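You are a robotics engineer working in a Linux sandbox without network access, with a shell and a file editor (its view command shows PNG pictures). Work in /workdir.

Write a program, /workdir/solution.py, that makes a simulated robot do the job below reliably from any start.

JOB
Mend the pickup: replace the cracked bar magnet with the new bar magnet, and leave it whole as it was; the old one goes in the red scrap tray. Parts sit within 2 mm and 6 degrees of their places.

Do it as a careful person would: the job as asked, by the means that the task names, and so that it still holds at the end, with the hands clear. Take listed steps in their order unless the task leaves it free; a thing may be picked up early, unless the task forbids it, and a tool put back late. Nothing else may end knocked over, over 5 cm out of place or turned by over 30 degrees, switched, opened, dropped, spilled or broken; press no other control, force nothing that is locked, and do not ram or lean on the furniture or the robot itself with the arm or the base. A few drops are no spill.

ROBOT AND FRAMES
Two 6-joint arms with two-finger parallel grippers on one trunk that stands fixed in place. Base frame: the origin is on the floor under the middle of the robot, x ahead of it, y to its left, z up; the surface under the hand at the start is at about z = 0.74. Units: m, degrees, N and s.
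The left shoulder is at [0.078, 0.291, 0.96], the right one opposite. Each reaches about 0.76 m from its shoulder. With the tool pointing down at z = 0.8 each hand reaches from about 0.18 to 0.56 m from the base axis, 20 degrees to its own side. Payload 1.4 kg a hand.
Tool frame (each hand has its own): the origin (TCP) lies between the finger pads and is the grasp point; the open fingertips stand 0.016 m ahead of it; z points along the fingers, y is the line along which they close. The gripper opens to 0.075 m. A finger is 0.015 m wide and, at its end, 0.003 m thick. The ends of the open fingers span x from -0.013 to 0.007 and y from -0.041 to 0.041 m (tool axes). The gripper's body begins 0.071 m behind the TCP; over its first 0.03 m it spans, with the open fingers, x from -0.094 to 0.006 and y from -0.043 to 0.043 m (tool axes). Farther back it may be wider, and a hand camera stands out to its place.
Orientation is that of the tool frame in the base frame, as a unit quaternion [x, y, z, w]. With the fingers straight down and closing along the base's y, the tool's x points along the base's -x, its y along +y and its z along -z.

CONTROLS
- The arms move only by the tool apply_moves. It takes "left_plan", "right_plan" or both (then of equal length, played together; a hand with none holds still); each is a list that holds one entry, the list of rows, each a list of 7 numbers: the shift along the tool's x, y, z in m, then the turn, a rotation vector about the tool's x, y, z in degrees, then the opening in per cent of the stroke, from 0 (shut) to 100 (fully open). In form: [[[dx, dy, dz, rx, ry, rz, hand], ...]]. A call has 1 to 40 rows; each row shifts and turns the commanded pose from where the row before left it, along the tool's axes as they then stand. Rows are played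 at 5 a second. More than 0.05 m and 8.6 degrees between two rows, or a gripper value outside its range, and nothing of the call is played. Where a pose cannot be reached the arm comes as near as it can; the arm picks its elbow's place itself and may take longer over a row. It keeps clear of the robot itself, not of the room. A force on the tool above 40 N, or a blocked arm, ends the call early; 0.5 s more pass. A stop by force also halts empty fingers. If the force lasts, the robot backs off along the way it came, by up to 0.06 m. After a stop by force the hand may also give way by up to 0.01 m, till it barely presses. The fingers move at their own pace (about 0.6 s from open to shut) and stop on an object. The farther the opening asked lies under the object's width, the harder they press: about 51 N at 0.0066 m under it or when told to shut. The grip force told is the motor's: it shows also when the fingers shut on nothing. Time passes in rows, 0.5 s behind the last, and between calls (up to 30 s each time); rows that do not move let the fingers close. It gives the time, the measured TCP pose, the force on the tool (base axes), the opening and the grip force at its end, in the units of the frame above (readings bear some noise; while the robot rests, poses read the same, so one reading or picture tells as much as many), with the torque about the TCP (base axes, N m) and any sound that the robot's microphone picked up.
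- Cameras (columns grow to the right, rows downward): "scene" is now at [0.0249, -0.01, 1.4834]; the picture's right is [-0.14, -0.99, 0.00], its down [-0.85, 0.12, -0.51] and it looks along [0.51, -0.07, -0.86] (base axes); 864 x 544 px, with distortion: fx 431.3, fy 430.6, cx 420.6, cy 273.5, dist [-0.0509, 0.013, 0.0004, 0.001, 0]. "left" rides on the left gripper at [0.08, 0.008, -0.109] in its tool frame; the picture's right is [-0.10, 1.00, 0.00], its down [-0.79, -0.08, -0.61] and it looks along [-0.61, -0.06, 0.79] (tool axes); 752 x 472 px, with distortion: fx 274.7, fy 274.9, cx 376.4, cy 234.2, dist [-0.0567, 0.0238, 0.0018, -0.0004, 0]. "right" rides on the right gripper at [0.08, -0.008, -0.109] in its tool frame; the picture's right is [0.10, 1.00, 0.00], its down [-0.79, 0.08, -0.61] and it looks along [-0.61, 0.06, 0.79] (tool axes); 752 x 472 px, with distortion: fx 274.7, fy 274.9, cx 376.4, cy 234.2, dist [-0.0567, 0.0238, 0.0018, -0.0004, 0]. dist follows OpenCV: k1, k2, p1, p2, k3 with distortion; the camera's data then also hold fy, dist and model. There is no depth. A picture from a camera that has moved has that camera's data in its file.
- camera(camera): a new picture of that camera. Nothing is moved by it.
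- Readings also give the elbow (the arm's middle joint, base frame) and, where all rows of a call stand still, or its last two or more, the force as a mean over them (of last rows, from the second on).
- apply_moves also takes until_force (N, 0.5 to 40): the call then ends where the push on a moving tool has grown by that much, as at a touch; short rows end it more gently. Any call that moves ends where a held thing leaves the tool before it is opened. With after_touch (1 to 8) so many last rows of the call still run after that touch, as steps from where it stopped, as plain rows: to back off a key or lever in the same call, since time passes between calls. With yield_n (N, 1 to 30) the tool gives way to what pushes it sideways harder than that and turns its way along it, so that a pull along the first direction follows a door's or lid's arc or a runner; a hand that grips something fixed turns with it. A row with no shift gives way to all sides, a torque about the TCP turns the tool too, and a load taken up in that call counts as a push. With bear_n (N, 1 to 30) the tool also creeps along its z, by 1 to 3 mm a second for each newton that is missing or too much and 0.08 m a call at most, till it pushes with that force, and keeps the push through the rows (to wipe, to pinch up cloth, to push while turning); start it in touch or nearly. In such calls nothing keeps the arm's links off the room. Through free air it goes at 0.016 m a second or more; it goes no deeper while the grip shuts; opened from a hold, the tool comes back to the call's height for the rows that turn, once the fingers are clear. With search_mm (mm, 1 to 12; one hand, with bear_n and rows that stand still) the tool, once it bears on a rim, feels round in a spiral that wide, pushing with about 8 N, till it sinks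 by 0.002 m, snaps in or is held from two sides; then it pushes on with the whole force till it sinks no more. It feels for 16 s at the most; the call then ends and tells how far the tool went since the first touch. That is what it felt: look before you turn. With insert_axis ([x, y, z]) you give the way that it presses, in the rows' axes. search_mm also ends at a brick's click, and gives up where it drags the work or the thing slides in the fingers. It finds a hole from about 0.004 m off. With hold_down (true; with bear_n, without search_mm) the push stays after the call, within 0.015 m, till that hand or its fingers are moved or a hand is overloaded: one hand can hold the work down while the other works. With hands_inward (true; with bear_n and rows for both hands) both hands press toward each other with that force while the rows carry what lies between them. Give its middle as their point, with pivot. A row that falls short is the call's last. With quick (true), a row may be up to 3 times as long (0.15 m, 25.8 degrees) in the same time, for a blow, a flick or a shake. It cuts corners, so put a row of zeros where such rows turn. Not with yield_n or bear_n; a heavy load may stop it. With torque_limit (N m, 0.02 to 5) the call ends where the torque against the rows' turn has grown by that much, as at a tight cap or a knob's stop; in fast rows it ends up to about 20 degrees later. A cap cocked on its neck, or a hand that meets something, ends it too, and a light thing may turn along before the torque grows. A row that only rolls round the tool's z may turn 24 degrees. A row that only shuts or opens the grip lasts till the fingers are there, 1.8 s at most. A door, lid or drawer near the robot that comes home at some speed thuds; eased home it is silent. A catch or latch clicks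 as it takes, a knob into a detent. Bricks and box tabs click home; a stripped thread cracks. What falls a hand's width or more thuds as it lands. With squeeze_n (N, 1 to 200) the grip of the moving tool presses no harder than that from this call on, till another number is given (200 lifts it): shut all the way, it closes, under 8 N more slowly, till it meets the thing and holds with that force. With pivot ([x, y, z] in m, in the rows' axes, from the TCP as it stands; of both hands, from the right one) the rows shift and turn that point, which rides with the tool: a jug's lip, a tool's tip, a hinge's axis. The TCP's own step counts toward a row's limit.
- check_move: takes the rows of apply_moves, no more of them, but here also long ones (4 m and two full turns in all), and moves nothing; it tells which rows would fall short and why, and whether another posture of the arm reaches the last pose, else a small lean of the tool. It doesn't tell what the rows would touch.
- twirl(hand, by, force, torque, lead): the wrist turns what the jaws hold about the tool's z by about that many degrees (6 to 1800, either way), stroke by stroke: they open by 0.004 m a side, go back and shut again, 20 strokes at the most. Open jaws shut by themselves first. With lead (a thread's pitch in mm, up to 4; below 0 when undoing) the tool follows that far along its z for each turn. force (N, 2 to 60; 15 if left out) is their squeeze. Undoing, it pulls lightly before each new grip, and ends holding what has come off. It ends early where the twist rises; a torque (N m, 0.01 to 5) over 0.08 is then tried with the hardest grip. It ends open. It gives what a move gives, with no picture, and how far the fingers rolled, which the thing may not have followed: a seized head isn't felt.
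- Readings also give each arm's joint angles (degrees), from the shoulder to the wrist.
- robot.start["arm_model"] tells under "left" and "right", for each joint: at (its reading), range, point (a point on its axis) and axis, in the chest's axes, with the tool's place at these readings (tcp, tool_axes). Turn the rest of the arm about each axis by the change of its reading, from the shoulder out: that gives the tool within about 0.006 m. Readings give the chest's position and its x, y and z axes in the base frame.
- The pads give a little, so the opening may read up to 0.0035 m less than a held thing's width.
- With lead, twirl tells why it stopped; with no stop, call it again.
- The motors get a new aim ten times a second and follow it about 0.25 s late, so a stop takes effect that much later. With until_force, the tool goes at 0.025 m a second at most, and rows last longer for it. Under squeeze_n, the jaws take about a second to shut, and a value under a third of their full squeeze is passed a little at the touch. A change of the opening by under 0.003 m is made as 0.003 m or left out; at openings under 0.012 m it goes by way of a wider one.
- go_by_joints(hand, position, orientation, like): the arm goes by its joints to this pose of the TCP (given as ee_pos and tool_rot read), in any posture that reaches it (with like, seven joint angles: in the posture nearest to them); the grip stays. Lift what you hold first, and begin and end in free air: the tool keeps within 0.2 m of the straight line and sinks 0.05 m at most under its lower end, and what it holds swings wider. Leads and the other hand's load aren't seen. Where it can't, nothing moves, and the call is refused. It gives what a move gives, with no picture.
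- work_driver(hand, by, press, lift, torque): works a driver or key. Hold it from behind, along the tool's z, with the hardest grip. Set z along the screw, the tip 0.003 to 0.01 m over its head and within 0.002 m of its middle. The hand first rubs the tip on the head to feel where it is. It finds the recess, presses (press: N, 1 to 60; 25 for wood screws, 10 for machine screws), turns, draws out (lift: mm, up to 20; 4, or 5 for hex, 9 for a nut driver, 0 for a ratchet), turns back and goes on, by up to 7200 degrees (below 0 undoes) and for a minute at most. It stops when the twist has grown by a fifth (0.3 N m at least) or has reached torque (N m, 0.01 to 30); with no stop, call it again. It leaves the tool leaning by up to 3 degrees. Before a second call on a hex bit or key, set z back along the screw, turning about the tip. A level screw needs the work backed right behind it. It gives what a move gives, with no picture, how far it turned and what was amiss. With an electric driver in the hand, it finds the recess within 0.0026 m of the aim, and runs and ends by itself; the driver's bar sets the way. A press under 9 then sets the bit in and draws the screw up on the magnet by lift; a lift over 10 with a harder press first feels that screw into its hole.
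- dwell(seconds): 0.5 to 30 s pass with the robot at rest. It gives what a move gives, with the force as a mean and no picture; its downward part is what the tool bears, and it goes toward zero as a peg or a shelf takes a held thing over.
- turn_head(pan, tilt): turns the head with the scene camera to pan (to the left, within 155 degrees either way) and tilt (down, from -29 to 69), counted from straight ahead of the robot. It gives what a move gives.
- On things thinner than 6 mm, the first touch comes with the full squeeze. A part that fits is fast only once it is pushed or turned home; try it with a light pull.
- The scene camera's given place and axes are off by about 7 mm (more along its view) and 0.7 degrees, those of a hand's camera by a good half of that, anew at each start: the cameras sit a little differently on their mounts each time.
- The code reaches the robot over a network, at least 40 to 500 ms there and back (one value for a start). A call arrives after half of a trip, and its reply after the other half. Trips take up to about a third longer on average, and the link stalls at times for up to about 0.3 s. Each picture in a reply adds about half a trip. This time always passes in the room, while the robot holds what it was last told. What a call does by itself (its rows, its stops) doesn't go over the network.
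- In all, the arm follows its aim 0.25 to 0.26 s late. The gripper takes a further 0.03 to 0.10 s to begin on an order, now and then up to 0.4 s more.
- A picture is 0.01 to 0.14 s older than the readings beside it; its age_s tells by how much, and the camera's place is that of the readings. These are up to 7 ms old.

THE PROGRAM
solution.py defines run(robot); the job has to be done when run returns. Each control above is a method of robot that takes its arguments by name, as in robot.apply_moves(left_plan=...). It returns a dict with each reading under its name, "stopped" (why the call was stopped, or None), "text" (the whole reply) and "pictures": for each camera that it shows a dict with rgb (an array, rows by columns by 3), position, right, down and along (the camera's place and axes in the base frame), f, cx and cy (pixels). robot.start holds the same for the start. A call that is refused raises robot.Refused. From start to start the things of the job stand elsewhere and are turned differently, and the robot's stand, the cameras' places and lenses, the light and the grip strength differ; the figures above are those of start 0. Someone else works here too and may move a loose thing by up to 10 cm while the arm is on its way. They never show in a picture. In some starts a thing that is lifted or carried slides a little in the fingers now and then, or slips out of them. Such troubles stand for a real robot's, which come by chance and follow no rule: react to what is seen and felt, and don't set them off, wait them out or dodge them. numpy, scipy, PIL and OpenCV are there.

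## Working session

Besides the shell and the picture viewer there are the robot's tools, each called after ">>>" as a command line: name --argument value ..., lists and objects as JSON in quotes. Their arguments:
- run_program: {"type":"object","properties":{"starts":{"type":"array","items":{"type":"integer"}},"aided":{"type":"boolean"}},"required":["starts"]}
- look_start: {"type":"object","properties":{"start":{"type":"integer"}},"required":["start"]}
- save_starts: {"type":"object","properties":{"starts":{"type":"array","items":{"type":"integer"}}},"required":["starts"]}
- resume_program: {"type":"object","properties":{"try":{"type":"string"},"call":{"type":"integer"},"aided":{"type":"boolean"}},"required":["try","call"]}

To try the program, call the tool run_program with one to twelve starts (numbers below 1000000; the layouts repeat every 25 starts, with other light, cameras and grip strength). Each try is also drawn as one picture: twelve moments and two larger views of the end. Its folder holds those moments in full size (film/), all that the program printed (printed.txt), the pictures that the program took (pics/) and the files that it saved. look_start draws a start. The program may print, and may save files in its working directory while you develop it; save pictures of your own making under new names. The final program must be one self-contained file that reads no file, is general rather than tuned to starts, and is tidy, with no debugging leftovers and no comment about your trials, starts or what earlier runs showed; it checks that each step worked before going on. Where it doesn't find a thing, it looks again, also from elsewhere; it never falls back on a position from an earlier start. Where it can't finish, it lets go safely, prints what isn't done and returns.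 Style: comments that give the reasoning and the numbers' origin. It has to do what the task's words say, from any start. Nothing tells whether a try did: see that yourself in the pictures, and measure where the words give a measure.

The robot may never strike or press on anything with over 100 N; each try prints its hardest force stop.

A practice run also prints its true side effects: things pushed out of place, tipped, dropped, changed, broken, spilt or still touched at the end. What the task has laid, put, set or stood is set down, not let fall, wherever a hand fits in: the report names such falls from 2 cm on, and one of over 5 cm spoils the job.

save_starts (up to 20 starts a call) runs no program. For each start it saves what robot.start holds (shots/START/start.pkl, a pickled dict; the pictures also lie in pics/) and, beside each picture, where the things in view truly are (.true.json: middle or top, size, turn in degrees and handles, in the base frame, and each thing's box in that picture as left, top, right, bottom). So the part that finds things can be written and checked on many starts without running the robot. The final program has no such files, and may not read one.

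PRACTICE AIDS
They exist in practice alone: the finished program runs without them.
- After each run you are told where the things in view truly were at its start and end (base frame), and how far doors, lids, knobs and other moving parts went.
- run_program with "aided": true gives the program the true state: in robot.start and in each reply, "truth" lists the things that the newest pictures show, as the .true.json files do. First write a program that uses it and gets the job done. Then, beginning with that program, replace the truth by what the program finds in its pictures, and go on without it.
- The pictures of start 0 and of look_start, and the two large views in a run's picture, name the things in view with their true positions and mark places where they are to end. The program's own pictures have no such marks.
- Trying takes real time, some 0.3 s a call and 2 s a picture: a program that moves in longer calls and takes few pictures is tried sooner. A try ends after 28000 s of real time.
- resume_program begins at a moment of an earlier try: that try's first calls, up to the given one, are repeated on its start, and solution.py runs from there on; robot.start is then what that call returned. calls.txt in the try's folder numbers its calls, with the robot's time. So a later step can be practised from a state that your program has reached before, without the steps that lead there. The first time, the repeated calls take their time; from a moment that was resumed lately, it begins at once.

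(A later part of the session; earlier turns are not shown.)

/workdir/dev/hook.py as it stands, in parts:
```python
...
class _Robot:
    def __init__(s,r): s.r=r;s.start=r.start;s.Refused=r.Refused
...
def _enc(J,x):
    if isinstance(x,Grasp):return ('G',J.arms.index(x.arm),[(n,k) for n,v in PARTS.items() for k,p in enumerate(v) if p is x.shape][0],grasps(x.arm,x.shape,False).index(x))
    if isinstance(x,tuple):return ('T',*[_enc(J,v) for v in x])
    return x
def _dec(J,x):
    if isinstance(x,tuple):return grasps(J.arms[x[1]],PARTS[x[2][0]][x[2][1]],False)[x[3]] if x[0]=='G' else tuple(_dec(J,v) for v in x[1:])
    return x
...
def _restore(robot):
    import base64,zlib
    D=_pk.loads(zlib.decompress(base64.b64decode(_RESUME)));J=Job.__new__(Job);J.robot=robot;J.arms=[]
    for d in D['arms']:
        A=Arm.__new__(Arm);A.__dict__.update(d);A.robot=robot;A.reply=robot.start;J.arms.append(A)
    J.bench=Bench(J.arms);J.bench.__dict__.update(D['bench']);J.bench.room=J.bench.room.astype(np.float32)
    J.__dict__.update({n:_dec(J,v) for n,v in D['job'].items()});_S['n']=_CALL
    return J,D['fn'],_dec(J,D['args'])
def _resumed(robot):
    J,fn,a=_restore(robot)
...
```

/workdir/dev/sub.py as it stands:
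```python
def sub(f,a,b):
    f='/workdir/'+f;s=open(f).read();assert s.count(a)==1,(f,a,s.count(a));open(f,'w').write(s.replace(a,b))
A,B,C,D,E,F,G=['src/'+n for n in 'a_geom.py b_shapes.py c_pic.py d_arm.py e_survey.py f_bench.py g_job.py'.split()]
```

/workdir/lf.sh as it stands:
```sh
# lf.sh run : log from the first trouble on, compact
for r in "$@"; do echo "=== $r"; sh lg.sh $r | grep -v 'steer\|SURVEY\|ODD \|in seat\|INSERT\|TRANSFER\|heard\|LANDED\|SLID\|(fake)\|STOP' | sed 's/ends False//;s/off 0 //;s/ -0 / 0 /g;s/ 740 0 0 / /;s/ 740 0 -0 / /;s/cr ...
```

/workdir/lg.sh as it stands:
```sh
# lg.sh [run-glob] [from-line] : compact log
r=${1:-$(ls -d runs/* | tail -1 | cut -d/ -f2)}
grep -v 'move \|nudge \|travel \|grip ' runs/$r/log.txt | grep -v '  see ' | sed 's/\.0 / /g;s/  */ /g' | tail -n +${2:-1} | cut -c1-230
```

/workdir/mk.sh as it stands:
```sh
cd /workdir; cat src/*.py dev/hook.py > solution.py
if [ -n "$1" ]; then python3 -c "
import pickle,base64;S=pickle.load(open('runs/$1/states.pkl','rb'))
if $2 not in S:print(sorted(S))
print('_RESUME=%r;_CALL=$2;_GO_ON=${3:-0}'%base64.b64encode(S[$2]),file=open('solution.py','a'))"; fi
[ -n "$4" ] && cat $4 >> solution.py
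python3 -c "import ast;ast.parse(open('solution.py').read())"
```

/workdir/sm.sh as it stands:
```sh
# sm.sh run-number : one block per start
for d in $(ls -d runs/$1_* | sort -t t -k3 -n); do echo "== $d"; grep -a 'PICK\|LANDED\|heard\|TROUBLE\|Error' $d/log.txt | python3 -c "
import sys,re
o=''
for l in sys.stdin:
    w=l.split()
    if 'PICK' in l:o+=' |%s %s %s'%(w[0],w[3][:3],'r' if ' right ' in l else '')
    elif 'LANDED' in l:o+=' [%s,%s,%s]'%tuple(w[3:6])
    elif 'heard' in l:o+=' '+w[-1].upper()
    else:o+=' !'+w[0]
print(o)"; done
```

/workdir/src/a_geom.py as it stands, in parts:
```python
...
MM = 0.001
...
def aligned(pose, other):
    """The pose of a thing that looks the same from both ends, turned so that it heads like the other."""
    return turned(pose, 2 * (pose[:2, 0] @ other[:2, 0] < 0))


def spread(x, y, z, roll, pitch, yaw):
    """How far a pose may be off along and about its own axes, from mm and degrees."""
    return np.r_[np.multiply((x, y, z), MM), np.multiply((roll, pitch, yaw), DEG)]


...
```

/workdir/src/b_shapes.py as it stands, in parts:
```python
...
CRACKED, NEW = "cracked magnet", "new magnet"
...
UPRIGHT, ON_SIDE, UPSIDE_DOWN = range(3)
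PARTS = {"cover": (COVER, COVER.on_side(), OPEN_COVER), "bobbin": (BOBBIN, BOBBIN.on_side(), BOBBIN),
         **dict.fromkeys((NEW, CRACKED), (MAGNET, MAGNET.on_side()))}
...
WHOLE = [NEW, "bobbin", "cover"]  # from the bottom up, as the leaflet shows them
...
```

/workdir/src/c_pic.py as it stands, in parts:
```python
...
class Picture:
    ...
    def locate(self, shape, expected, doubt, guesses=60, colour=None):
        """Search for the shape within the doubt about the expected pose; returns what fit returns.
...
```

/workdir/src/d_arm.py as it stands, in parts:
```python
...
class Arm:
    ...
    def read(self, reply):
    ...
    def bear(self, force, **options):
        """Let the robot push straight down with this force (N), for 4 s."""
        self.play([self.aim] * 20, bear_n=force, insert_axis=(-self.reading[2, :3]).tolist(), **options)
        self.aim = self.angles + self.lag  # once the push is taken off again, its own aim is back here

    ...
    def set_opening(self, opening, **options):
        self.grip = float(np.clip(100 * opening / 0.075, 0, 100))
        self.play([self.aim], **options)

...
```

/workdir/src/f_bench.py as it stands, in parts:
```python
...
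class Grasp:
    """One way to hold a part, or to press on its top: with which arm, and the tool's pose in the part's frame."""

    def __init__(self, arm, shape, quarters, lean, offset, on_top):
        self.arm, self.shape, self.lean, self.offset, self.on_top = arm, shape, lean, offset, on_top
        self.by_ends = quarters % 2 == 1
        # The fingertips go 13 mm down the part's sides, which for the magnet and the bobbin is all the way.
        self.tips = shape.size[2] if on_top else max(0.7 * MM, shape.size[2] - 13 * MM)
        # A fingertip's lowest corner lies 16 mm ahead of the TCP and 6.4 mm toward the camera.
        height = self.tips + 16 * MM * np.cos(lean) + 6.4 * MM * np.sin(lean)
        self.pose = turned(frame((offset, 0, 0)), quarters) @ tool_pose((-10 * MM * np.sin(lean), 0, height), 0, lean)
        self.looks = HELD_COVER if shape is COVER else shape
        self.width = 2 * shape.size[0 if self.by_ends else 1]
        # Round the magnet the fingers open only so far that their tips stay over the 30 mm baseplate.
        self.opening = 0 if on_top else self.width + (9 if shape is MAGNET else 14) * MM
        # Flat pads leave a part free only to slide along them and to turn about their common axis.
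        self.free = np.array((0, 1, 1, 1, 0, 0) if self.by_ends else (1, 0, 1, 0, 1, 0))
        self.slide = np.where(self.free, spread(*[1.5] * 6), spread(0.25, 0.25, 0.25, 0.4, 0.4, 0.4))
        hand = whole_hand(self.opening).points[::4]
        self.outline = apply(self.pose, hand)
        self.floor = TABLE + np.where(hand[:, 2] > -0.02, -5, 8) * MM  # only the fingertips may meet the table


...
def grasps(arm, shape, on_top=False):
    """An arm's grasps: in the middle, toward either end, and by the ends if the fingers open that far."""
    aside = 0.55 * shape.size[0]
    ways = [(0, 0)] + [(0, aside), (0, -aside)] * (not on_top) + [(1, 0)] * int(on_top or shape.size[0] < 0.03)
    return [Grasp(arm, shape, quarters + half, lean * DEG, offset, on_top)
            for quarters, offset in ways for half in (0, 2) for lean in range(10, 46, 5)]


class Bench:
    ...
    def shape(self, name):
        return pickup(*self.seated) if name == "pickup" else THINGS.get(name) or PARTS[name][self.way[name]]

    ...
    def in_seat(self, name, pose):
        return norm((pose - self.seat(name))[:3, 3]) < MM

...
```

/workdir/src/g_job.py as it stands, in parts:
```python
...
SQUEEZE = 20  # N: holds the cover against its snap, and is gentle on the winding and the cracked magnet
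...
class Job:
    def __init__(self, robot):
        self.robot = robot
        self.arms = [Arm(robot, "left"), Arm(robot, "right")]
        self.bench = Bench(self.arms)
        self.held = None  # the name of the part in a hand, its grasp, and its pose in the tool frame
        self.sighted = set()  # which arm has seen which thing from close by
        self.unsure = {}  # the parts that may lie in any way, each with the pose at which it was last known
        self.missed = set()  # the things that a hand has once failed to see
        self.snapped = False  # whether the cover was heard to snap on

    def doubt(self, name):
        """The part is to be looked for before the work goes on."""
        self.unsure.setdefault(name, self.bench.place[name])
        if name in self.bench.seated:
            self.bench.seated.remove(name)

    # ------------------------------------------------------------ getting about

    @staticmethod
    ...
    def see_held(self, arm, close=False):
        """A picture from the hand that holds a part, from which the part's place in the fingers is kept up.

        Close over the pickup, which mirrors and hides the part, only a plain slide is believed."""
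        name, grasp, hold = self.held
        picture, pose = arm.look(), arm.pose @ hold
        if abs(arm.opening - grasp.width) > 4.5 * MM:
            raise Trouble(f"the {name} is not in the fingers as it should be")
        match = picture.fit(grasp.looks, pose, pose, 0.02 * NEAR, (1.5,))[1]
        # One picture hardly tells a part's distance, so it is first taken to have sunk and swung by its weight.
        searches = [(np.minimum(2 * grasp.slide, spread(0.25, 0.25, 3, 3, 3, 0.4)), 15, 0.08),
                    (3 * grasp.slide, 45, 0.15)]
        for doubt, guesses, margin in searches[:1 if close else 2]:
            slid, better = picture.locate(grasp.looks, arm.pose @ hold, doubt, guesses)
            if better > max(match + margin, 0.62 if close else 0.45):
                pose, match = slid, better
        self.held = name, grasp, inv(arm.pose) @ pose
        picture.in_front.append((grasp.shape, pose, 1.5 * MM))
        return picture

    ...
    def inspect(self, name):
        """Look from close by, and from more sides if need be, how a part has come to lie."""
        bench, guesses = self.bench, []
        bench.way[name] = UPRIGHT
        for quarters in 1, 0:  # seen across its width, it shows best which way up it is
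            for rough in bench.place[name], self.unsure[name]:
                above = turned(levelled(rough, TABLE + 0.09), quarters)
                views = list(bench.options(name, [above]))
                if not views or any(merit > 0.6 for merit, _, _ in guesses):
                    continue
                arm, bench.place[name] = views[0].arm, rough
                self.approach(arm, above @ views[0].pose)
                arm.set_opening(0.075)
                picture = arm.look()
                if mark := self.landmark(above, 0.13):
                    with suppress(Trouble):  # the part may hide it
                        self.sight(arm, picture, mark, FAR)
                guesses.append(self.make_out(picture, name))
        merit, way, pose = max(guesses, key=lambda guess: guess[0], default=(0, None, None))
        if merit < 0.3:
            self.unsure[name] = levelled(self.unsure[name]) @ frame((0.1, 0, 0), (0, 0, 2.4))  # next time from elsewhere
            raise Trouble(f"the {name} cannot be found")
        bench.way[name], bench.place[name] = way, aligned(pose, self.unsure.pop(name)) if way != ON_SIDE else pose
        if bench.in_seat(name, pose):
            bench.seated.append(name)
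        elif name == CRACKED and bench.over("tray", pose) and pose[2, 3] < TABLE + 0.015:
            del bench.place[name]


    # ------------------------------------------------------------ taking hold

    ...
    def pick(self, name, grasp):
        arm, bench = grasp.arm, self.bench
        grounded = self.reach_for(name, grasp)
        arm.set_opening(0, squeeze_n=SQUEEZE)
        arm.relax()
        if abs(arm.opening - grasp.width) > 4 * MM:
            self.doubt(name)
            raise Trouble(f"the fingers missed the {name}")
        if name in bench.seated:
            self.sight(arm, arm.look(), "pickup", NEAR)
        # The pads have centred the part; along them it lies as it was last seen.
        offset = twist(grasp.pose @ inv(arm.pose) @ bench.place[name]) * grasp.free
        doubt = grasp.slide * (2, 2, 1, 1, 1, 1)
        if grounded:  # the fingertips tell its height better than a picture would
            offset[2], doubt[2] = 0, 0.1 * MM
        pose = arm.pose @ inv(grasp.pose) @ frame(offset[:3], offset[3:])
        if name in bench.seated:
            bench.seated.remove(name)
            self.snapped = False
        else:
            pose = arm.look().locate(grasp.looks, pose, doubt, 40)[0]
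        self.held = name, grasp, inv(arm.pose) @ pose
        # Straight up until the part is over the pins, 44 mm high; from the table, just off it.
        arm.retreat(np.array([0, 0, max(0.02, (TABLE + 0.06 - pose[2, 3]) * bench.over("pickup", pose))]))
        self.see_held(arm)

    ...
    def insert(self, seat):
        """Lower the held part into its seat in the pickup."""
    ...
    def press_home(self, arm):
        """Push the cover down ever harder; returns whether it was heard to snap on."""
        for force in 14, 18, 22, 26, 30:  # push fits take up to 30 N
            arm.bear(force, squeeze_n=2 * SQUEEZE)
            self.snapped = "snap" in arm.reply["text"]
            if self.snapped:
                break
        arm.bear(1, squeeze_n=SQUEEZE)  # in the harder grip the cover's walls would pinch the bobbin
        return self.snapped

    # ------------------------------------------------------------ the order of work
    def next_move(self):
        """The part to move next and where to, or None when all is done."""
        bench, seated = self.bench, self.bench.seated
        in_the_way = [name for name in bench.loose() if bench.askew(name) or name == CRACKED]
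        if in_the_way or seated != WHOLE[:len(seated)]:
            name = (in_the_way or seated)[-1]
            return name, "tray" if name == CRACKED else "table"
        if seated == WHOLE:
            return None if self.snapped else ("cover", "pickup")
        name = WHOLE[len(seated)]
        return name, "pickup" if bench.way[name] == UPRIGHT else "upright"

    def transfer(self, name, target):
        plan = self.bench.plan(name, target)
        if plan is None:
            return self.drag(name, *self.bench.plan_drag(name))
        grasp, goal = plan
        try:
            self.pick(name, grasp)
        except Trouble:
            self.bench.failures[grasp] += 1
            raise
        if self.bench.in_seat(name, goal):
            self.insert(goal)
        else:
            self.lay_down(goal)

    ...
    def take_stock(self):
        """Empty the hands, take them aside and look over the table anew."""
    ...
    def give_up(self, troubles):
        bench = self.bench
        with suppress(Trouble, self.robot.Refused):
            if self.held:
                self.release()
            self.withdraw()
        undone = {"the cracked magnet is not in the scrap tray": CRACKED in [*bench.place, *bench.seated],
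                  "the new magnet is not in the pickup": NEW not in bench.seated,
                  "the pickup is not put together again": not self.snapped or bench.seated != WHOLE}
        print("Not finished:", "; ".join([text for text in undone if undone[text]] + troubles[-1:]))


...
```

View /workdir/pics/m1.png

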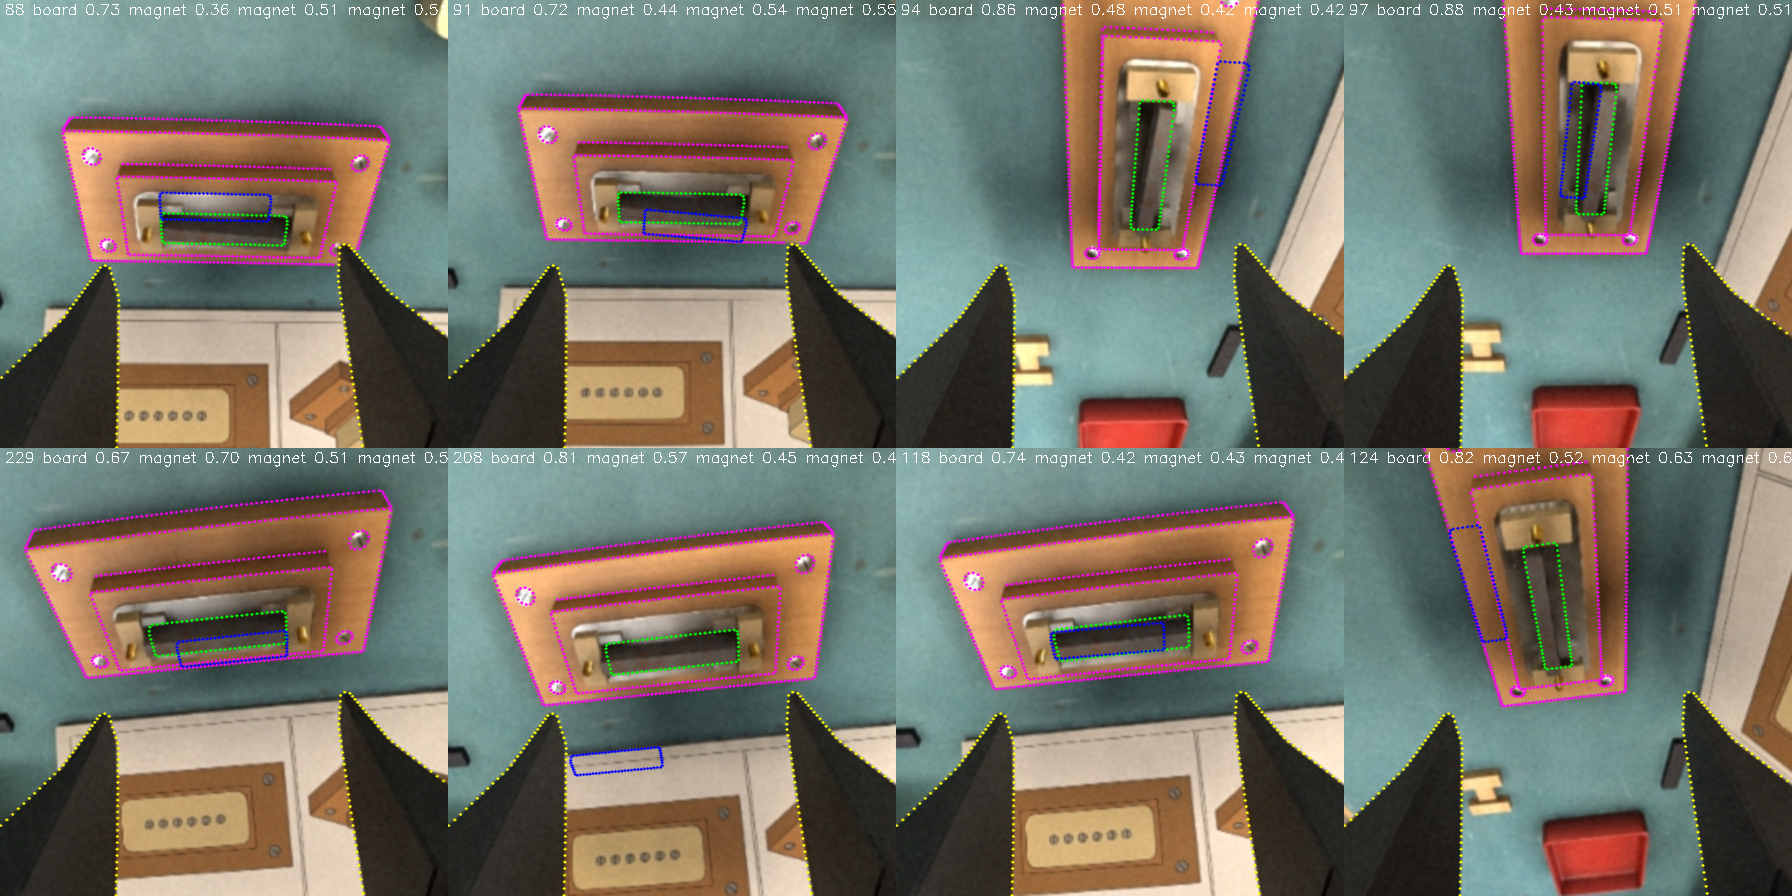

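```bash
cd /workdir; grep -a 'grip 0.0' runs/052_start17/log.txt | head -8; cat > /tmp/e1.py <<'E'
exec(open('/workdir/dev/sub.py').read())
sub(G,'''        self.snapped = False  # whether the cover was heard to snap on
''','''        self.fitted = set()  # the parts that a hand has put home; one that fell into its seat is not trusted
''')
sub(G,'''        bench.way[name], bench.place[name] = way, aligned(pose, self.unsure.pop(name)) if way != ON_SIDE else pose
''','''        before = self.unsure.pop(name)
        bench.way[name], bench.place[name] = way, pose if way == ON_SIDE else aligned(pose, before)
''')
sub(G,'''            del bench.place[name]


    # ---''','''            del bench.place[name]

    # ---''')
sub(G,'''        searches = [(np.minimum(2 * grasp.slide, spread(0.25, 0.25, 3, 3, 3, 0.4)), 15, 0.08),
                    (3 * grasp.slide, 45, 0.15)]
        for doubt, guesses, margin in searches[:1 if close else 2]:
            slid, better = picture.locate(grasp.looks, arm.pose @ hold, doubt, guesses)
            if better > max(match + margin, 0.62 if close else 0.45):
                pose, match = slid, better
''','''        searches = [(np.minimum(2 * grasp.slide, spread(0.25, 0.25, 3, 3, 3, 0.4)), 15, 0.08),
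                    (3 * grasp.slide, 45, 0.15)]
        for doubt, guesses, margin in searches:
            slid, better = picture.locate(grasp.looks, arm.pose @ hold, doubt, guesses)
            if better > max(match + margin, 0.62 if close else 0.45):
                pose, match = slid, better
            if close or match > 0.68:
                break
''')
sub(G,'''        if abs(arm.opening - grasp.width) > 4 * MM:
            self.doubt(name)
''','''        if name in (NEW, CRACKED) and abs(arm.opening - grasp.width) > 4 * MM:
            # A magnet's outline is much the same when it lies on its side; its width tells.
            bench.way[name] = UPRIGHT if bench.way[name] == ON_SIDE else ON_SIDE
            grasp = Grasp(arm, bench.shape(name), grasp.quarters, grasp.lean, grasp.offset)
        if abs(arm.opening - grasp.width) > 4 * MM:
            arm.set_opening(grasp.opening)
            self.doubt(name)
''')
sub(G,'''            bench.seated.remove(name)
            self.snapped = False
        else:
''','''            bench.seated.remove(name)
        else:
''')
sub(G,'''        self.held = name, grasp, inv(arm.pose) @ pose
        # Straight up''','''        self.held = name, grasp, inv(arm.pose) @ pose
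        self.fitted.discard(name)
        # Straight up''')
sub(G,'''        bench.seated.append(name)
        bench.place[name] = seat
''','''        bench.seated.append(name)
        bench.place[name] = seat
        self.fitted.add(name)
''')
sub(G,'''            self.snapped = "snap" in arm.reply["text"]
            if self.snapped:
                break
        arm.bear(1, squeeze_n=SQUEEZE)  # in the harder grip the cover's walls would pinch the bobbin
        return self.snapped
''','''            if snapped := "snap" in arm.reply["text"]:
                break
        arm.bear(1, squeeze_n=SQUEEZE)  # in the harder grip the cover's walls would pinch the bobbin
        return snapped
''')
sub(G,'''        if seated == WHOLE:
            return None if self.snapped else ("cover", "pickup")
''','''        if seated and seated[-1] not in self.fitted:
            return seated[-1], "pickup"
        if seated == WHOLE:
            return None
''')
sub(G,'''        if self.bench.in_seat(name, goal):
            self.insert(goal)
''','''        if self.held[1] is not grasp:  # it lay another way up than it seemed to
            self.take_stock()
        elif self.bench.in_seat(name, goal):
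            self.insert(goal)
''')
sub(G,'''not self.snapped or bench.seated != WHOLE}''','''"cover" not in self.fitted or bench.seated != WHOLE}''')
sub(F,'''    def __init__(self, arm, shape, quarters, lean, offset, on_top):
        self.arm, self.shape, self.lean, self.offset, self.on_top = arm, shape, lean, offset, on_top
        self.by_ends = quarters % 2 == 1
''','''    def __init__(self, arm, shape, quarters, lean, offset, on_top=False):
        self.arm, self.shape, self.quarters, self.lean, self.offset = arm, shape, quarters, lean, offset
        self.on_top, self.by_ends = on_top, quarters % 2 == 1
''')
sub('dev/hook.py',"grasps(x.arm,x.shape,False).index(x))","(x.quarters,x.lean,x.offset))")
sub('dev/hook.py',"grasps(J.arms[x[1]],PARTS[x[2][0]][x[2][1]],False)[x[3]] if x[0]=='G'","(Grasp(J.arms[x[1]],PARTS[x[2][0]][x[2][1]],*x[3]) if isinstance(x[3],tuple) else grasps(J.arms[x[1]],PARTS[x[2][0]][x[2][1]],False)[x[3]]) if x[0]=='G'")
sub('dev/hook.py',"_S['n']=_CALL\n","_S['n']=_CALL\n    if not hasattr(J,'fitted'):J.fitted=set(J.bench.seated) if NEW in J.bench.seated else set()\n")
E
python3 /tmp/e1.py; sh lf.sh 052_start23 | head -12; sh mk.sh 052_start23 239 1
```

```text
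 19    51   grip 0.0 -> 35.9
 47   104   grip 0.0 -> 28.6
 74   166   grip 0.0 -> 11.6
109   268   grip 0.0 -> 5.8
139   360   grip 0.0 -> 5.8
169   450   grip 0.0 -> 5.8
199   540   grip 0.0 -> 5.6
220   610   grip 0.0 -> 5.8
=== 052_start23
235 443 FAKE SLIP cover 88
239 453 INSPECT cover 416.7 134.5 -94.3
242 467 MADE OUT cover merit 0.97 way 1 411.7 132.5 89.1 TRUE 406 133 z 18 yaw -91 tilt 90.0
242 467 INSPECT cover 411.7 132.5 89.1
245 476 MADE OUT cover merit 0.96 way 1 411.2 132.5 89.1 TRUE 406 133 z 18 yaw -91 tilt 90.0
245 476 INSPECT cover 411.2 132.5 89.1
248 484 MADE OUT cover merit 0.96 way 1 412.2 134.7 89.4 TRUE 406 133 z 18 yaw -91 tilt 90.0
248 484 INSPECT cover 412.2 134.7 89.4
251 493 MADE OUT cover merit 0.94 way 1 411.7 134.4 89.3 TRUE 406 133 z 18 yaw -91 tilt 90.0
251 493 INSPECT cover 411.7 134.4 89.3
254 502 MADE OUT cover merit 0.96 way 1 412.2 133.7 89.4 TRUE 406 133 z 18 yaw -91 tilt 90.0
```

>>> resume_program --try "052_start23" --call 239 --aided true

```text
start 23: the program ran to its end; ended at 728 s after 120 calls; force stops 0; side effects: none; picture: runs/053_start23/film.png
truly, at the start (base frame, m): new bar magnet middle [0.511, -0.033, 0.743], turned 159.0 degrees; wound bobbin middle [0.545, 0.08, 0.782], turned -90.0 degrees; pickup cover middle [0.545, 0.08, 0.779], turned -90.0 degrees; red scrap tray top [0.48, -0.187, 0.744], turned 176.0 degrees; magnet rest middle [0.475, -0.09, 0.744], turned -90.0 degrees; red scrap tray middle [0.48, -0.187, 0.752], turned 176.0 degrees; pickup leaflet middle [0.709, 0.151, 0.873], turned -96.0 degrees
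truly, at the end (base frame, m): wound bobbin middle [0.545, 0.08, 0.782], turned -90.0 degrees; pickup cover middle [0.545, 0.08, 0.779], turned 90.0 degrees; cracked bar magnet middle [0.476, -0.187, 0.747], turned -4.0 degrees; red scrap tray top [0.48, -0.187, 0.744], turned 176.0 degrees; red scrap tray middle [0.48, -0.187, 0.752], turned 176.0 degrees
Done: the new magnet is in the pickup, and the cracked one is in the scrap tray.
```

```bash
cd /workdir; sh lg.sh 053_start23 | cut -c1-200
```

```text
239 0 INSPECT cover 416.7 134.5 740 -0 -0 -94.3
242 461 in seat cover 0.16
242 461 MADE OUT cover merit 0.99 way 1 411.6 132.5 740 0 0 89.1 TRUE 406 133 z 18 yaw -91 tilt 90.0
242 461 TRANSFER cover -> upright
242 461 PICK cover left lean 15 ends False off 0 way 1 at 411.6 132.5 740 0 0 89.1
251 496 steer 1.9 -0.6 h24 y-0.2 | -2.2 -0.6 h15 y-0.2 | -1.1 -0.4 h6 y-0.1 m0.84 tilt 1.1 2.5 elbow 102
259 508 LAY 470 295.1 748.4 -0 -76.1 163.1
273 542 INSPECT cover 469.2 300.7 740 0 0 179.2
276 551 in seat cover 0.34
276 551 MADE OUT cover merit 0.97 way 0 481.2 276.8 740 0 0 178.9 TRUE 468 265 z 11 yaw -1 tilt 0.0
276 551 TRANSFER cover -> pickup
276 551 PICK cover left lean 10 ends False off 0 way 0 at 481.2 276.8 740 0 0 178.9
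285 578 steer -2.3 0.6 h24 y-0.1 | 2.6 -0.2 h17 y0.1 | -0.9 -0.5 h5 y0.1 m0.89 tilt 0.1 2.6 elbow 95
295 592 LAY 470 270 740 0 0 90.0
305 614 TRANSFER cover -> pickup
305 614 PICK cover left lean 25 ends False off 0 way 0 at 470.2 266.6 740 0 0 89.8
315 637 steer -2.7 0.7 h25 y0.3 | -0.3 0.6 h16 y0.2 | -0.4 -0.1 h6 y0.2 m0.95 tilt 0.5 2.1 elbow 95
323 649 INSERT
343 687 steer -1.5 -1.9 h21 y-0.6 | 2 -1.9 h16 y-0.4 | 1.2 -0.8 h14 y0.3 | -1.4 0.1 h10 y0.4 | -0.5 1.3 h10 y-0.1 | -0.5 1.1 h5 y0.3 | -0.2 1 h6 y0.3 | -0.2 0.6 h6 y0.3 m0.76 tilt -0.5 1 elbow 51
349 698 LANDED -0.3 0.3 1.5 -0.5 0.6 -0 TRUE 545 80 z 41 yaw 90 tilt 1.0
351 708 heard: snap
356 718 in seat cover 0.92
359 727 ODD 
359 727 SURVEY body 0 0 0; pickup 559 81 -90; leaflet 647 162 -96; tray 496 -188 177; rest 489 -91 -89; new magnet 559 81 -90; bobbin 559 81 -90; cover 559 81 -90; sill 561 81 -89
359 727 END cpu 42
```

```bash
cd /workdir; sh mk.sh
```

```text
(no output)
```

>>> run_program --starts '[100,101,102,103,104,105,106,107,108,109,110,111]'

```text
start 100: the program ran to its end; ended at 473 s after 247 calls; force stops 0; side effects: none; picture: runs/054_start100/film.png
truly, at the start (base frame, m): new bar magnet middle [0.382, 0.03, 0.743], turned 75.0 degrees; wound bobbin middle [0.495, 0.08, 0.782], turned -90.0 degrees; pickup cover middle [0.495, 0.08, 0.779], turned -90.0 degrees; red scrap tray top [0.505, -0.21, 0.744], turned -90.0 degrees; magnet rest middle [0.425, -0.09, 0.744], turned -90.0 degrees; red scrap tray middle [0.505, -0.21, 0.752], turned -90.0 degrees
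truly, at the end (base frame, m): wound bobbin middle [0.495, 0.08, 0.782], turned -90.0 degrees; pickup cover middle [0.495, 0.08, 0.779], turned -90.0 degrees; cracked bar magnet middle [0.504, -0.209, 0.747], turned -135.0 degrees; red scrap tray top [0.506, -0.21, 0.744], turned -90.0 degrees; red scrap tray middle [0.506, -0.21, 0.752], turned -90.0 degrees; magnet rest middle [0.425, -0.09, 0.744], turned -90.0 degrees
88 the fingers missed the cracked 
Done: the new magnet is in the pickup, and the cracked one is in the scrap tray.

start 101: the program ran to its end; ended at 429 s after 237 calls; force stops 0; side effects: none; picture: runs/054_start101/film.png
truly, at the start (base frame, m): new bar magnet middle [0.523, 0.129, 0.743], turned 166.0 degrees; wound bobbin middle [0.545, 0.23, 0.782], turned -90.0 degrees; pickup cover middle [0.545, 0.23, 0.779], turned -90.0 degrees; red scrap tray top [0.555, -0.06, 0.744], turned -90.0 degrees; magnet rest middle [0.475, 0.06, 0.744], turned -90.0 degrees; red scrap tray middle [0.555, -0.06, 0.752], turned -90.0 degrees
truly, at the end (base frame, m): wound bobbin middle [0.545, 0.23, 0.782], turned -91.0 degrees; pickup cover middle [0.545, 0.23, 0.779], turned -90.0 degrees; cracked bar magnet middle [0.549, -0.056, 0.747], turned 0.0 degrees; red scrap tray top [0.555, -0.06, 0.744], turned -90.0 degrees
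Done: the new magnet is in the pickup, and the cracked one is in the scrap tray.

start 102: the program ran to its end; ended at 484 s after 278 calls; force stops 0; side effects: none; picture: runs/054_start102/film.png
truly, at the start (base frame, m): new bar magnet middle [0.452, 0.205, 0.743], turned -75.0 degrees; wound bobbin middle [0.545, 0.13, 0.782], turned -90.0 degrees; pickup cover middle [0.545, 0.13, 0.779], turned -90.0 degrees; red scrap tray top [0.555, -0.16, 0.744], turned -90.0 degrees; magnet rest middle [0.475, -0.04, 0.744], turned -90.0 degrees; red scrap tray middle [0.555, -0.16, 0.752], turned -90.0 degrees; pickup leaflet middle [0.72, 0.269, 0.873], turned -83.0 degrees
truly, at the end (base frame, m): wound bobbin middle [0.546, 0.13, 0.782], turned -90.0 degrees; pickup cover middle [0.545, 0.13, 0.779], turned -90.0 degrees; cracked bar magnet middle [0.557, -0.161, 0.747], turned 0.0 degrees; red scrap tray top [0.555, -0.16, 0.744], turned -90.0 degrees
Done: the new magnet is in the pickup, and the cracked one is in the scrap tray.

start 103: the program ran to its end; ended at 496 s after 240 calls; force stops 0; side effects: none; picture: runs/054_start103/film.png
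truly, at the start (base frame, m): new bar magnet middle [0.404, 0.084, 0.743], turned 59.0 degrees; wound bobbin middle [0.545, 0.13, 0.782], turned -90.0 degrees; pickup cover middle [0.545, 0.13, 0.779], turned -90.0 degrees; red scrap tray top [0.555, -0.16, 0.744], turned -90.0 degrees; magnet rest middle [0.475, -0.04, 0.744], turned -90.0 degrees; red scrap tray middle [0.555, -0.16, 0.752], turned -90.0 degrees
truly, at the end (base frame, m): wound bobbin middle [0.545, 0.13, 0.782], turned -91.0 degrees; pickup cover middle [0.545, 0.13, 0.779], turned -90.0 degrees; cracked bar magnet middle [0.558, -0.16, 0.747], turned 1.0 degrees; red scrap tray top [0.555, -0.16, 0.744], turned -90.0 degrees
51 the left arm stopped: stopped   held thing left the
Done: the new magnet is in the pickup, and the cracked one is in the scrap tray.

start 104: the program ran to its end; ended at 581 s after 293 calls; force stops 0; side effects: none; picture: runs/054_start104/film.png
truly, at the start (base frame, m): new bar magnet middle [0.449, 0.122, 0.743], turned 120.0 degrees; wound bobbin middle [0.545, 0.18, 0.782], turned -90.0 degrees; pickup cover middle [0.545, 0.18, 0.779], turned -90.0 degrees; red scrap tray top [0.555, -0.11, 0.744], turned -90.0 degrees; magnet rest middle [0.475, 0.01, 0.744], turned -90.0 degrees; red scrap tray middle [0.555, -0.11, 0.752], turned -90.0 degrees
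truly, at the end (base frame, m): wound bobbin middle [0.546, 0.18, 0.782], turned -90.0 degrees; pickup cover middle [0.545, 0.18, 0.779], turned -90.0 degrees; cracked bar magnet middle [0.561, -0.106, 0.747], turned -179.0 degrees; red scrap tray top [0.555, -0.11, 0.744], turned -90.0 degrees
54 the left arm stopped: stopped  e held thing left th
92 the cracked magnet has been mo  taken in another wa
Done: the new magnet is in the pickup, and the cracked one is in the scrap tray.

start 105: the program ran to its end; ended at 505 s after 255 calls; force stops 0; side effects: none; picture: runs/054_start105/film.png
truly, at the start (base frame, m): new bar magnet middle [0.401, 0.052, 0.743], turned 112.0 degrees; wound bobbin middle [0.545, 0.18, 0.782], turned -90.0 degrees; pickup cover middle [0.545, 0.18, 0.779], turned -90.0 degrees; red scrap tray top [0.555, -0.11, 0.744], turned -90.0 degrees; magnet rest middle [0.475, 0.01, 0.744], turned -90.0 degrees; red scrap tray middle [0.555, -0.11, 0.752], turned -90.0 degrees; pickup leaflet middle [0.748, 0.276, 0.873], turned -90.0 degrees
truly, at the end (base frame, m): wound bobbin middle [0.545, 0.18, 0.782], turned -90.0 degrees; pickup cover middle [0.545, 0.18, 0.779], turned -89.0 degrees; cracked bar magnet middle [0.564, -0.104, 0.747], turned 1.0 degrees; red scrap tray top [0.555, -0.11, 0.744], turned -90.0 degrees
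Done: the new magnet is in the pickup, and the cracked one is in the scrap tray.

start 106: the program ran to its end; ended at 390 s after 213 calls; force stops 0; side effects: none; picture: runs/054_start106/film.png
truly, at the start (base frame, m): new bar magnet middle [0.35, 0.196, 0.743], turned 58.0 degrees; wound bobbin middle [0.495, 0.18, 0.782], turned -90.0 degrees; pickup cover middle [0.495, 0.18, 0.779], turned -90.0 degrees; red scrap tray top [0.505, -0.11, 0.744], turned -90.0 degrees; magnet rest middle [0.425, 0.01, 0.744], turned -90.0 degrees; red scrap tray middle [0.505, -0.11, 0.752], turned -90.0 degrees; pickup leaflet middle [0.66, 0.283, 0.873], turned -94.0 degrees
truly, at the end (base frame, m): wound bobbin middle [0.496, 0.18, 0.782], turned -90.0 degrees; pickup cover middle [0.495, 0.18, 0.779], turned -90.0 degrees; cracked bar magnet middle [0.506, -0.112, 0.747], turned -45.0 degrees; red scrap tray top [0.505, -0.11, 0.744], turned -90.0 degrees; red scrap tray middle [0.505, -0.11, 0.752], turned -90.0 degrees
Done: the new magnet is in the pickup, and the cracked one is in the scrap tray.

start 107: the program ran to its end; ended at 417 s after 227 calls; force stops 0; side effects: none; picture: runs/054_start107/film.png
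truly, at the start (base frame, m): new bar magnet middle [0.359, -0.141, 0.743], turned -127.0 degrees; wound bobbin middle [0.495, 0.08, 0.782], turned -90.0 degrees; pickup cover middle [0.495, 0.08, 0.779], turned -90.0 degrees; red scrap tray top [0.505, -0.21, 0.744], turned -90.0 degrees; magnet rest middle [0.425, -0.09, 0.744], turned -90.0 degrees; red scrap tray middle [0.505, -0.21, 0.752], turned -90.0 degrees; pickup leaflet middle [0.658, 0.256, 0.873], turned -85.0 degrees
truly, at the end (base frame, m): wound bobbin middle [0.494, 0.08, 0.782], turned -90.0 degrees; pickup cover middle [0.495, 0.08, 0.779], turned -90.0 degrees; cracked bar magnet middle [0.508, -0.211, 0.747], turned 180.0 degrees; red scrap tray top [0.505, -0.21, 0.744], turned -90.0 degrees; red scrap tray middle [0.505, -0.21, 0.752], turned -90.0 degrees; magnet rest middle [0.425, -0.09, 0.744], turned -90.0 degrees
Done: the new magnet is in the pickup, and the cracked one is in the scrap tray.

start 108: the program ran to its end; ended at 443 s after 230 calls; force stops 0; side effects: none; picture: runs/054_start108/film.png
truly, at the start (base frame, m): new bar magnet middle [0.544, 0.181, 0.743], turned 138.0 degrees; wound bobbin middle [0.495, 0.08, 0.782], turned -90.0 degrees; pickup cover middle [0.495, 0.08, 0.779], turned -90.0 degrees; red scrap tray top [0.505, -0.21, 0.744], turned -90.0 degrees; magnet rest middle [0.425, -0.09, 0.744], turned -90.0 degrees; red scrap tray middle [0.505, -0.21, 0.752], turned -90.0 degrees; pickup leaflet middle [0.695, 0.213, 0.873], turned -89.0 degrees
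truly, at the end (base frame, m): wound bobbin middle [0.495, 0.08, 0.782], turned -90.0 degrees; pickup cover middle [0.495, 0.08, 0.779], turned -90.0 degrees; cracked bar magnet middle [0.508, -0.21, 0.747], turned -180.0 degrees; red scrap tray top [0.505, -0.212, 0.744], turned -90.0 degrees; red scrap tray middle [0.505, -0.212, 0.752], turned -90.0 degrees; magnet rest middle [0.425, -0.09, 0.744], turned -90.0 degrees
96 the new magnet has been moved  en in another way
Done: the new magnet is in the pickup, and the cracked one is in the scrap tray.

start 109: the program ran to its end; ended at 502 s after 273 calls; force stops 0; side effects: none; picture: runs/054_start109/film.png
truly, at the start (base frame, m): new bar magnet middle [0.54, 0.029, 0.743], turned 33.0 degrees; wound bobbin middle [0.495, 0.13, 0.782], turned -90.0 degrees; pickup cover middle [0.495, 0.13, 0.779], turned -90.0 degrees; red scrap tray top [0.505, -0.16, 0.744], turned -90.0 degrees; magnet rest middle [0.425, -0.04, 0.744], turned -90.0 degrees; red scrap tray middle [0.505, -0.16, 0.752], turned -90.0 degrees; pickup leaflet middle [0.684, 0.294, 0.873], turned -92.0 degrees
truly, at the end (base frame, m): wound bobbin middle [0.494, 0.13, 0.782], turned -90.0 degrees; pickup cover middle [0.495, 0.13, 0.779], turned -90.0 degrees; cracked bar magnet middle [0.508, -0.159, 0.747], turned -180.0 degrees; red scrap tray top [0.505, -0.16, 0.744], turned -90.0 degrees; red scrap tray middle [0.505, -0.16, 0.752], turned -90.0 degrees
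Done: the new magnet is in the pickup, and the cracked one is in the scrap tray.

start 110: the program ran to its end; ended at 492 s after 280 calls; force stops 0; side effects: none; picture: runs/054_start110/film.png
truly, at the start (base frame, m): new bar magnet middle [0.453, 0.052, 0.743], turned -169.0 degrees; wound bobbin middle [0.545, 0.13, 0.782], turned -90.0 degrees; pickup cover middle [0.545, 0.13, 0.779], turned -90.0 degrees; red scrap tray top [0.555, -0.16, 0.744], turned -90.0 degrees; magnet rest middle [0.475, -0.04, 0.744], turned -90.0 degrees; red scrap tray middle [0.555, -0.16, 0.752], turned -90.0 degrees
truly, at the end (base frame, m): wound bobbin middle [0.544, 0.13, 0.782], turned -90.0 degrees; pickup cover middle [0.545, 0.13, 0.779], turned -90.0 degrees; cracked bar magnet middle [0.559, -0.157, 0.747], turned 1.0 degrees; red scrap tray top [0.556, -0.16, 0.744], turned -90.0 degrees
Done: the new magnet is in the pickup, and the cracked one is in the scrap tray.

start 111: the program ran to its end; ended at 569 s after 201 calls; force stops 0; side effects: none; picture: runs/054_start111/film.png
truly, at the start (base frame, m): new bar magnet middle [0.358, 0.087, 0.743], turned 107.0 degrees; wound bobbin middle [0.495, 0.18, 0.782], turned -90.0 degrees; pickup cover middle [0.495, 0.18, 0.779], turned -90.0 degrees; red scrap tray top [0.505, -0.11, 0.744], turned -90.0 degrees; magnet rest middle [0.425, 0.01, 0.744], turned -90.0 degrees; red scrap tray middle [0.505, -0.11, 0.752], turned -90.0 degrees; pickup leaflet middle [0.637, 0.329, 0.873], turned -87.0 degrees
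truly, at the end (base frame, m): new bar magnet middle [0.358, 0.087, 0.743], turned 107.0 degrees; wound bobbin middle [0.457, 0.399, 0.746], turned -90.0 degrees; pickup cover middle [0.371, 0.219, 0.751], turned -96.0 degrees; cracked bar magnet middle [0.374, 0.18, 0.765], turned 45.0 degrees; red scrap tray top [0.505, -0.11, 0.744], turned -90.0 degrees; pickup leaflet middle [0.637, 0.329, 0.873], turned -87.0 degrees
100 the right hand does not see th  was
135 the fingers missed the cracked 
152 neither hand can get at the cr 
171 the cracked magnet cannot be f 
180 neither hand can get at the cr 
187 the cracked magnet cannot be f 
189 the cracked magnet cannot be f 
191 the cracked magnet cannot be f 
193 the cracked magnet cannot be f 
195 the cracked magnet cannot be f 
197 the cracked magnet cannot be f 
199 the cracked magnet cannot be f 
201 the cracked magnet cannot be f 
Not finished: the cracked magnet is not in the scrap tray; the new magnet is not in the pickup; the pickup is not put together again; the cracked magnet cannot be found
```

```bash
cd /workdir; sh sm.sh 054; sh lg.sh 054_start111 | sed -n '12,70p' | cut -c1-210
```

```text
== runs/054_start100
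 |4 cov  POP |35 bob  |68 cra r !88 |96 cra r |126 new  [0.7,-0.6,0.1] |161 bob  [0.4,1.0,-0.1] |198 cov  [0.2,0.4,0.4] SNAP
== runs/054_start101
 |4 cov  POP |37 bob  |66 cra  |94 cra r |124 new  [0.2,0.5,0.1] |161 bob  [-0.1,0.6,-0.2] |192 cov  [-0.1,-0.2,0.5] SNAP
== runs/054_start102
 |4 cov  POP |39 bob  |63 cra  |89 cra r |120 new  [-0.1,0.5,0.2] |153 bob  [0.3,1.4,7.2] [0.4,0.8,0.3] |205 cov  [1.8,4.6,19.6] [-0.2,-0.0,15.2] [-0.2,0.3,1.9] SNAP
== runs/054_start103
 |4 cov  POP |34 bob  !51 |60 cra  |88 cra r |118 new  [0.1,0.6,-0.1] |157 bob  [-0.5,0.0,-0.1] |195 cov  [-0.0,0.2,0.9] SNAP
== runs/054_start104
 |4 cov  POP |36 bob  !54 |63 cra  |88 cra r !92 |97 cra r |129 new  [-0.5,0.0,0.6] |170 bob  |197 bob  [0.8,0.6,0.6] |229 cov  [-1.0,-1.7,19.8] [-0.1,0.4,1.0] SNAP
== runs/054_start105
 |4 cov  POP |39 bob  |68 cra  |94 cra r |127 new  [-0.0,-0.3,-0.4] |160 bob  [-0.3,0.5,-0.2] |202 cov  [-0.1,0.1,1.1] SNAP
== runs/054_start106
 |4 cov  POP |34 bob  |61 cra  |91 new  [0.3,-0.3,0.5] |123 bob  [-0.6,-0.2,0.0] |167 cov  [0.2,0.3,0.7] SNAP
== runs/054_start107
 |4 cov  POP |38 bob  |64 cra r |97 new  [-0.4,-0.4,0.2] |133 bob  [0.6,0.7,-0.3] |173 cov  [0.1,-0.3,0.8] SNAP
== runs/054_start108
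 |4 cov  POP |34 bob  |62 cra r |92 new  !96 |101 new  [-0.5,-0.4,0.1] |141 bob  [0.2,0.1,-0.4] |180 cov  [-0.2,0.1,0.8] SNAP
== runs/054_start109
 |4 cov  POP |35 bob  |62 cra  |89 cra r |119 new r |146 new  [0.5,0.4,-0.0] |179 bob  [-0.8,-2.2,7.1] [0.6,-0.0,-0.9] |227 cov  [0.2,-0.0,0.8] SNAP
== runs/054_start110
 |4 cov  POP |36 bob  |69 cra  |96 cra r |127 new  [0.9,0.3,0.4] |163 bob  [0.3,0.3,6.1] [-0.7,0.9,1.0] |229 cov  [0.1,-0.3,1.3] SNAP
== runs/054_start111
 |4 cov  POP |39 bob  |68 cra  |95 cra r !100 |121 cra  !135 !152 !171 !180 !187 !189 !191 !193 !195 !197 !199 !201
 68 142 TRANSFER cracked magnet -> tray
 68 142 PICK cracked magnet left lean 10 ends False off 0 way 0 at 503.9 181 769.5 -0 -0 -90.1
 78 177 steer -4.9 -0.4 h25 y-0.3 | 2 0.2 h19 y-0.2 | 0.8 0 h10 y0 m0.76 tilt 0.1 -0.1 elbow 72
 85 189 LAY 380 180 740 0 0 45.0
 95 213 TRANSFER cracked magnet -> tray
 95 213 PICK cracked magnet right lean 30 ends False off 0 way 0 at 385.9 184.3 740 0 0 45.1
100 242 TROUBLE the right hand does not see the cracked magnet where it was
109 272 ODD 
109 272 SURVEY body 0 0 0; pickup 504 181 -90; leaflet 570 324 -87; tray 513 -112 -90; rest 432 8 -90; new magnet 365 86 -73; cracked magnet 386 184 45; bobbin 465 400 -91; cover 379 218 -96; sill 497 179 -91
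109 272 INSPECT cracked magnet 385.9 184.3 740 0 0 45.1
112 285 in seat cracked magnet 0.51
112 285 MADE OUT cracked magnet merit 0.54 way 0 306.1 199.8 740 0 0 -89.7 
115 291 in seat cracked magnet 0.54
115 291 MADE OUT cracked magnet merit 0.54 way 0 503.9 181 769.5 -0 -0 -90.1 
118 302 in seat cracked magnet 0.44
118 302 MADE OUT cracked magnet merit 0.44 way 0 503.9 181 769.5 -0 -0 -90.1 
121 308 in seat cracked magnet 0.48
121 308 MADE OUT cracked magnet merit 0.48 way 0 503.9 181 769.5 -0 -0 -90.1 
121 308 TRANSFER cracked magnet -> tray
121 308 PICK cracked magnet left lean 10 ends False off 0 way 0 at 503.9 181 769.5 0 0 89.9
130 341 steer -0.5 -0.3 h24 y-0.2 | -0.7 -0.1 h14 y-0.2 | 0.1 0.2 h6 y-0.1 m0.74 tilt 0.3 0.5 elbow 72
135 350 TROUBLE the fingers missed the cracked magnet
140 362 ODD 
140 362 SURVEY body 0 0 0; pickup 504 181 -90; leaflet 570 326 -87; tray 514 -112 -90; rest 432 10 -90; new magnet 365 87 -73; cracked magnet 504 181 90; bobbin 466 402 -90; cover 379 220 -96; sill 497 179 -91
140 362 INSPECT cracked magnet 503.9 181 769.5 0 0 89.9
143 376 in seat cracked magnet 0.25
143 376 MADE OUT cracked magnet merit 0.52 way 1 553.5 228 740 -0 -0 -90.1 
146 382 in seat cracked magnet 0.33
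146 382 MADE OUT cracked magnet merit 0.49 way 1 553 223.8 740 0 0 89.8 
149 392 in seat cracked magnet 0.21
149 392 MADE OUT cracked magnet merit 0.38 way 1 559.8 186.1 740 0 0 92.8 
152 398 in seat cracked magnet 0.24
152 398 MADE OUT cracked magnet merit 0.40 way 1 559.6 185.6 740 0 0 92.7 
152 398 TRANSFER cracked magnet -> tray
152 398 TROUBLE neither hand can get at the cracked magnet
159 424 ODD 
159 424 SURVEY body 0 0 0; pickup 504 181 -90; leaflet 570 324 -87; tray 514 -113 -90; rest 432 8 -90; new magnet 365 86 -73; cracked magnet 553 228 -90; bobbin 465 399 -91; cover 379 218 -96; sill 497 179 -91
159 424 INSPECT cracked magnet 553.5 228 740 -0 -0 -90.1
162 438 in seat cracked magnet 0.18
162 438 MADE OUT cracked magnet merit 0.22 way 1 549.9 209.6 740 -0 -0 -90.2 
165 444 in seat cracked magnet 0.11
165 444 MADE OUT cracked magnet merit 0.22 way 1 549.9 206 740 -0 -0 -90.2 
168 450 in seat cracked magnet 0.17
168 450 MADE OUT cracked magnet merit 0.20 way 1 549.2 182.7 740 0 0 90.6 
171 456 in seat cracked magnet 0.17
171 456 MADE OUT cracked magnet merit 0.20 way 1 549.2 183.4 740 0 0 91.1 
171 456 TROUBLE the cracked magnet cannot be found
174 466 ODD 
174 466 SURVEY body 0 0 0; pickup 504 181 -90; leaflet 570 326 -88; tray 513 -111 -90; rest 432 10 -90; new magnet 365 87 -73; cracked magnet 553 228 -90; bobbin 466 402 -91; cover 379 220 -96; sill 497 179 -91
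174 466 INSPECT cracked magnet 553.5 228 740 -0 -0 -90.1
177 479 in seat cracked magnet 0.13
177 479 MADE OUT cracked magnet merit 0.16 way 0 540.5 231.6 762.8 -9.8 -21 -98.3 
180 487 in seat cracked magnet 0.29
180 487 MADE OUT cracked magnet merit 0.64 way 1 654.9 81.7 740 0 0 -24.9 
180 487 TRANSFER cracked magnet -> tray
180 487 TROUBLE neither hand can get at the cracked magnet
187 514 ODD 
187 514 SURVEY body 0 0 0; pickup 504 181 -90; leaflet 570 324 -87; tray 514 -113 -90; rest 433 8 -90; new magnet 365 86 -73; cracked magnet 655 82 -25; bobbin 465 399 -91; cover 379 218 -96; sill 497 179 -91
187 514 INSPECT cracked magnet 654.9 81.7 740 0 0 -24.9
```

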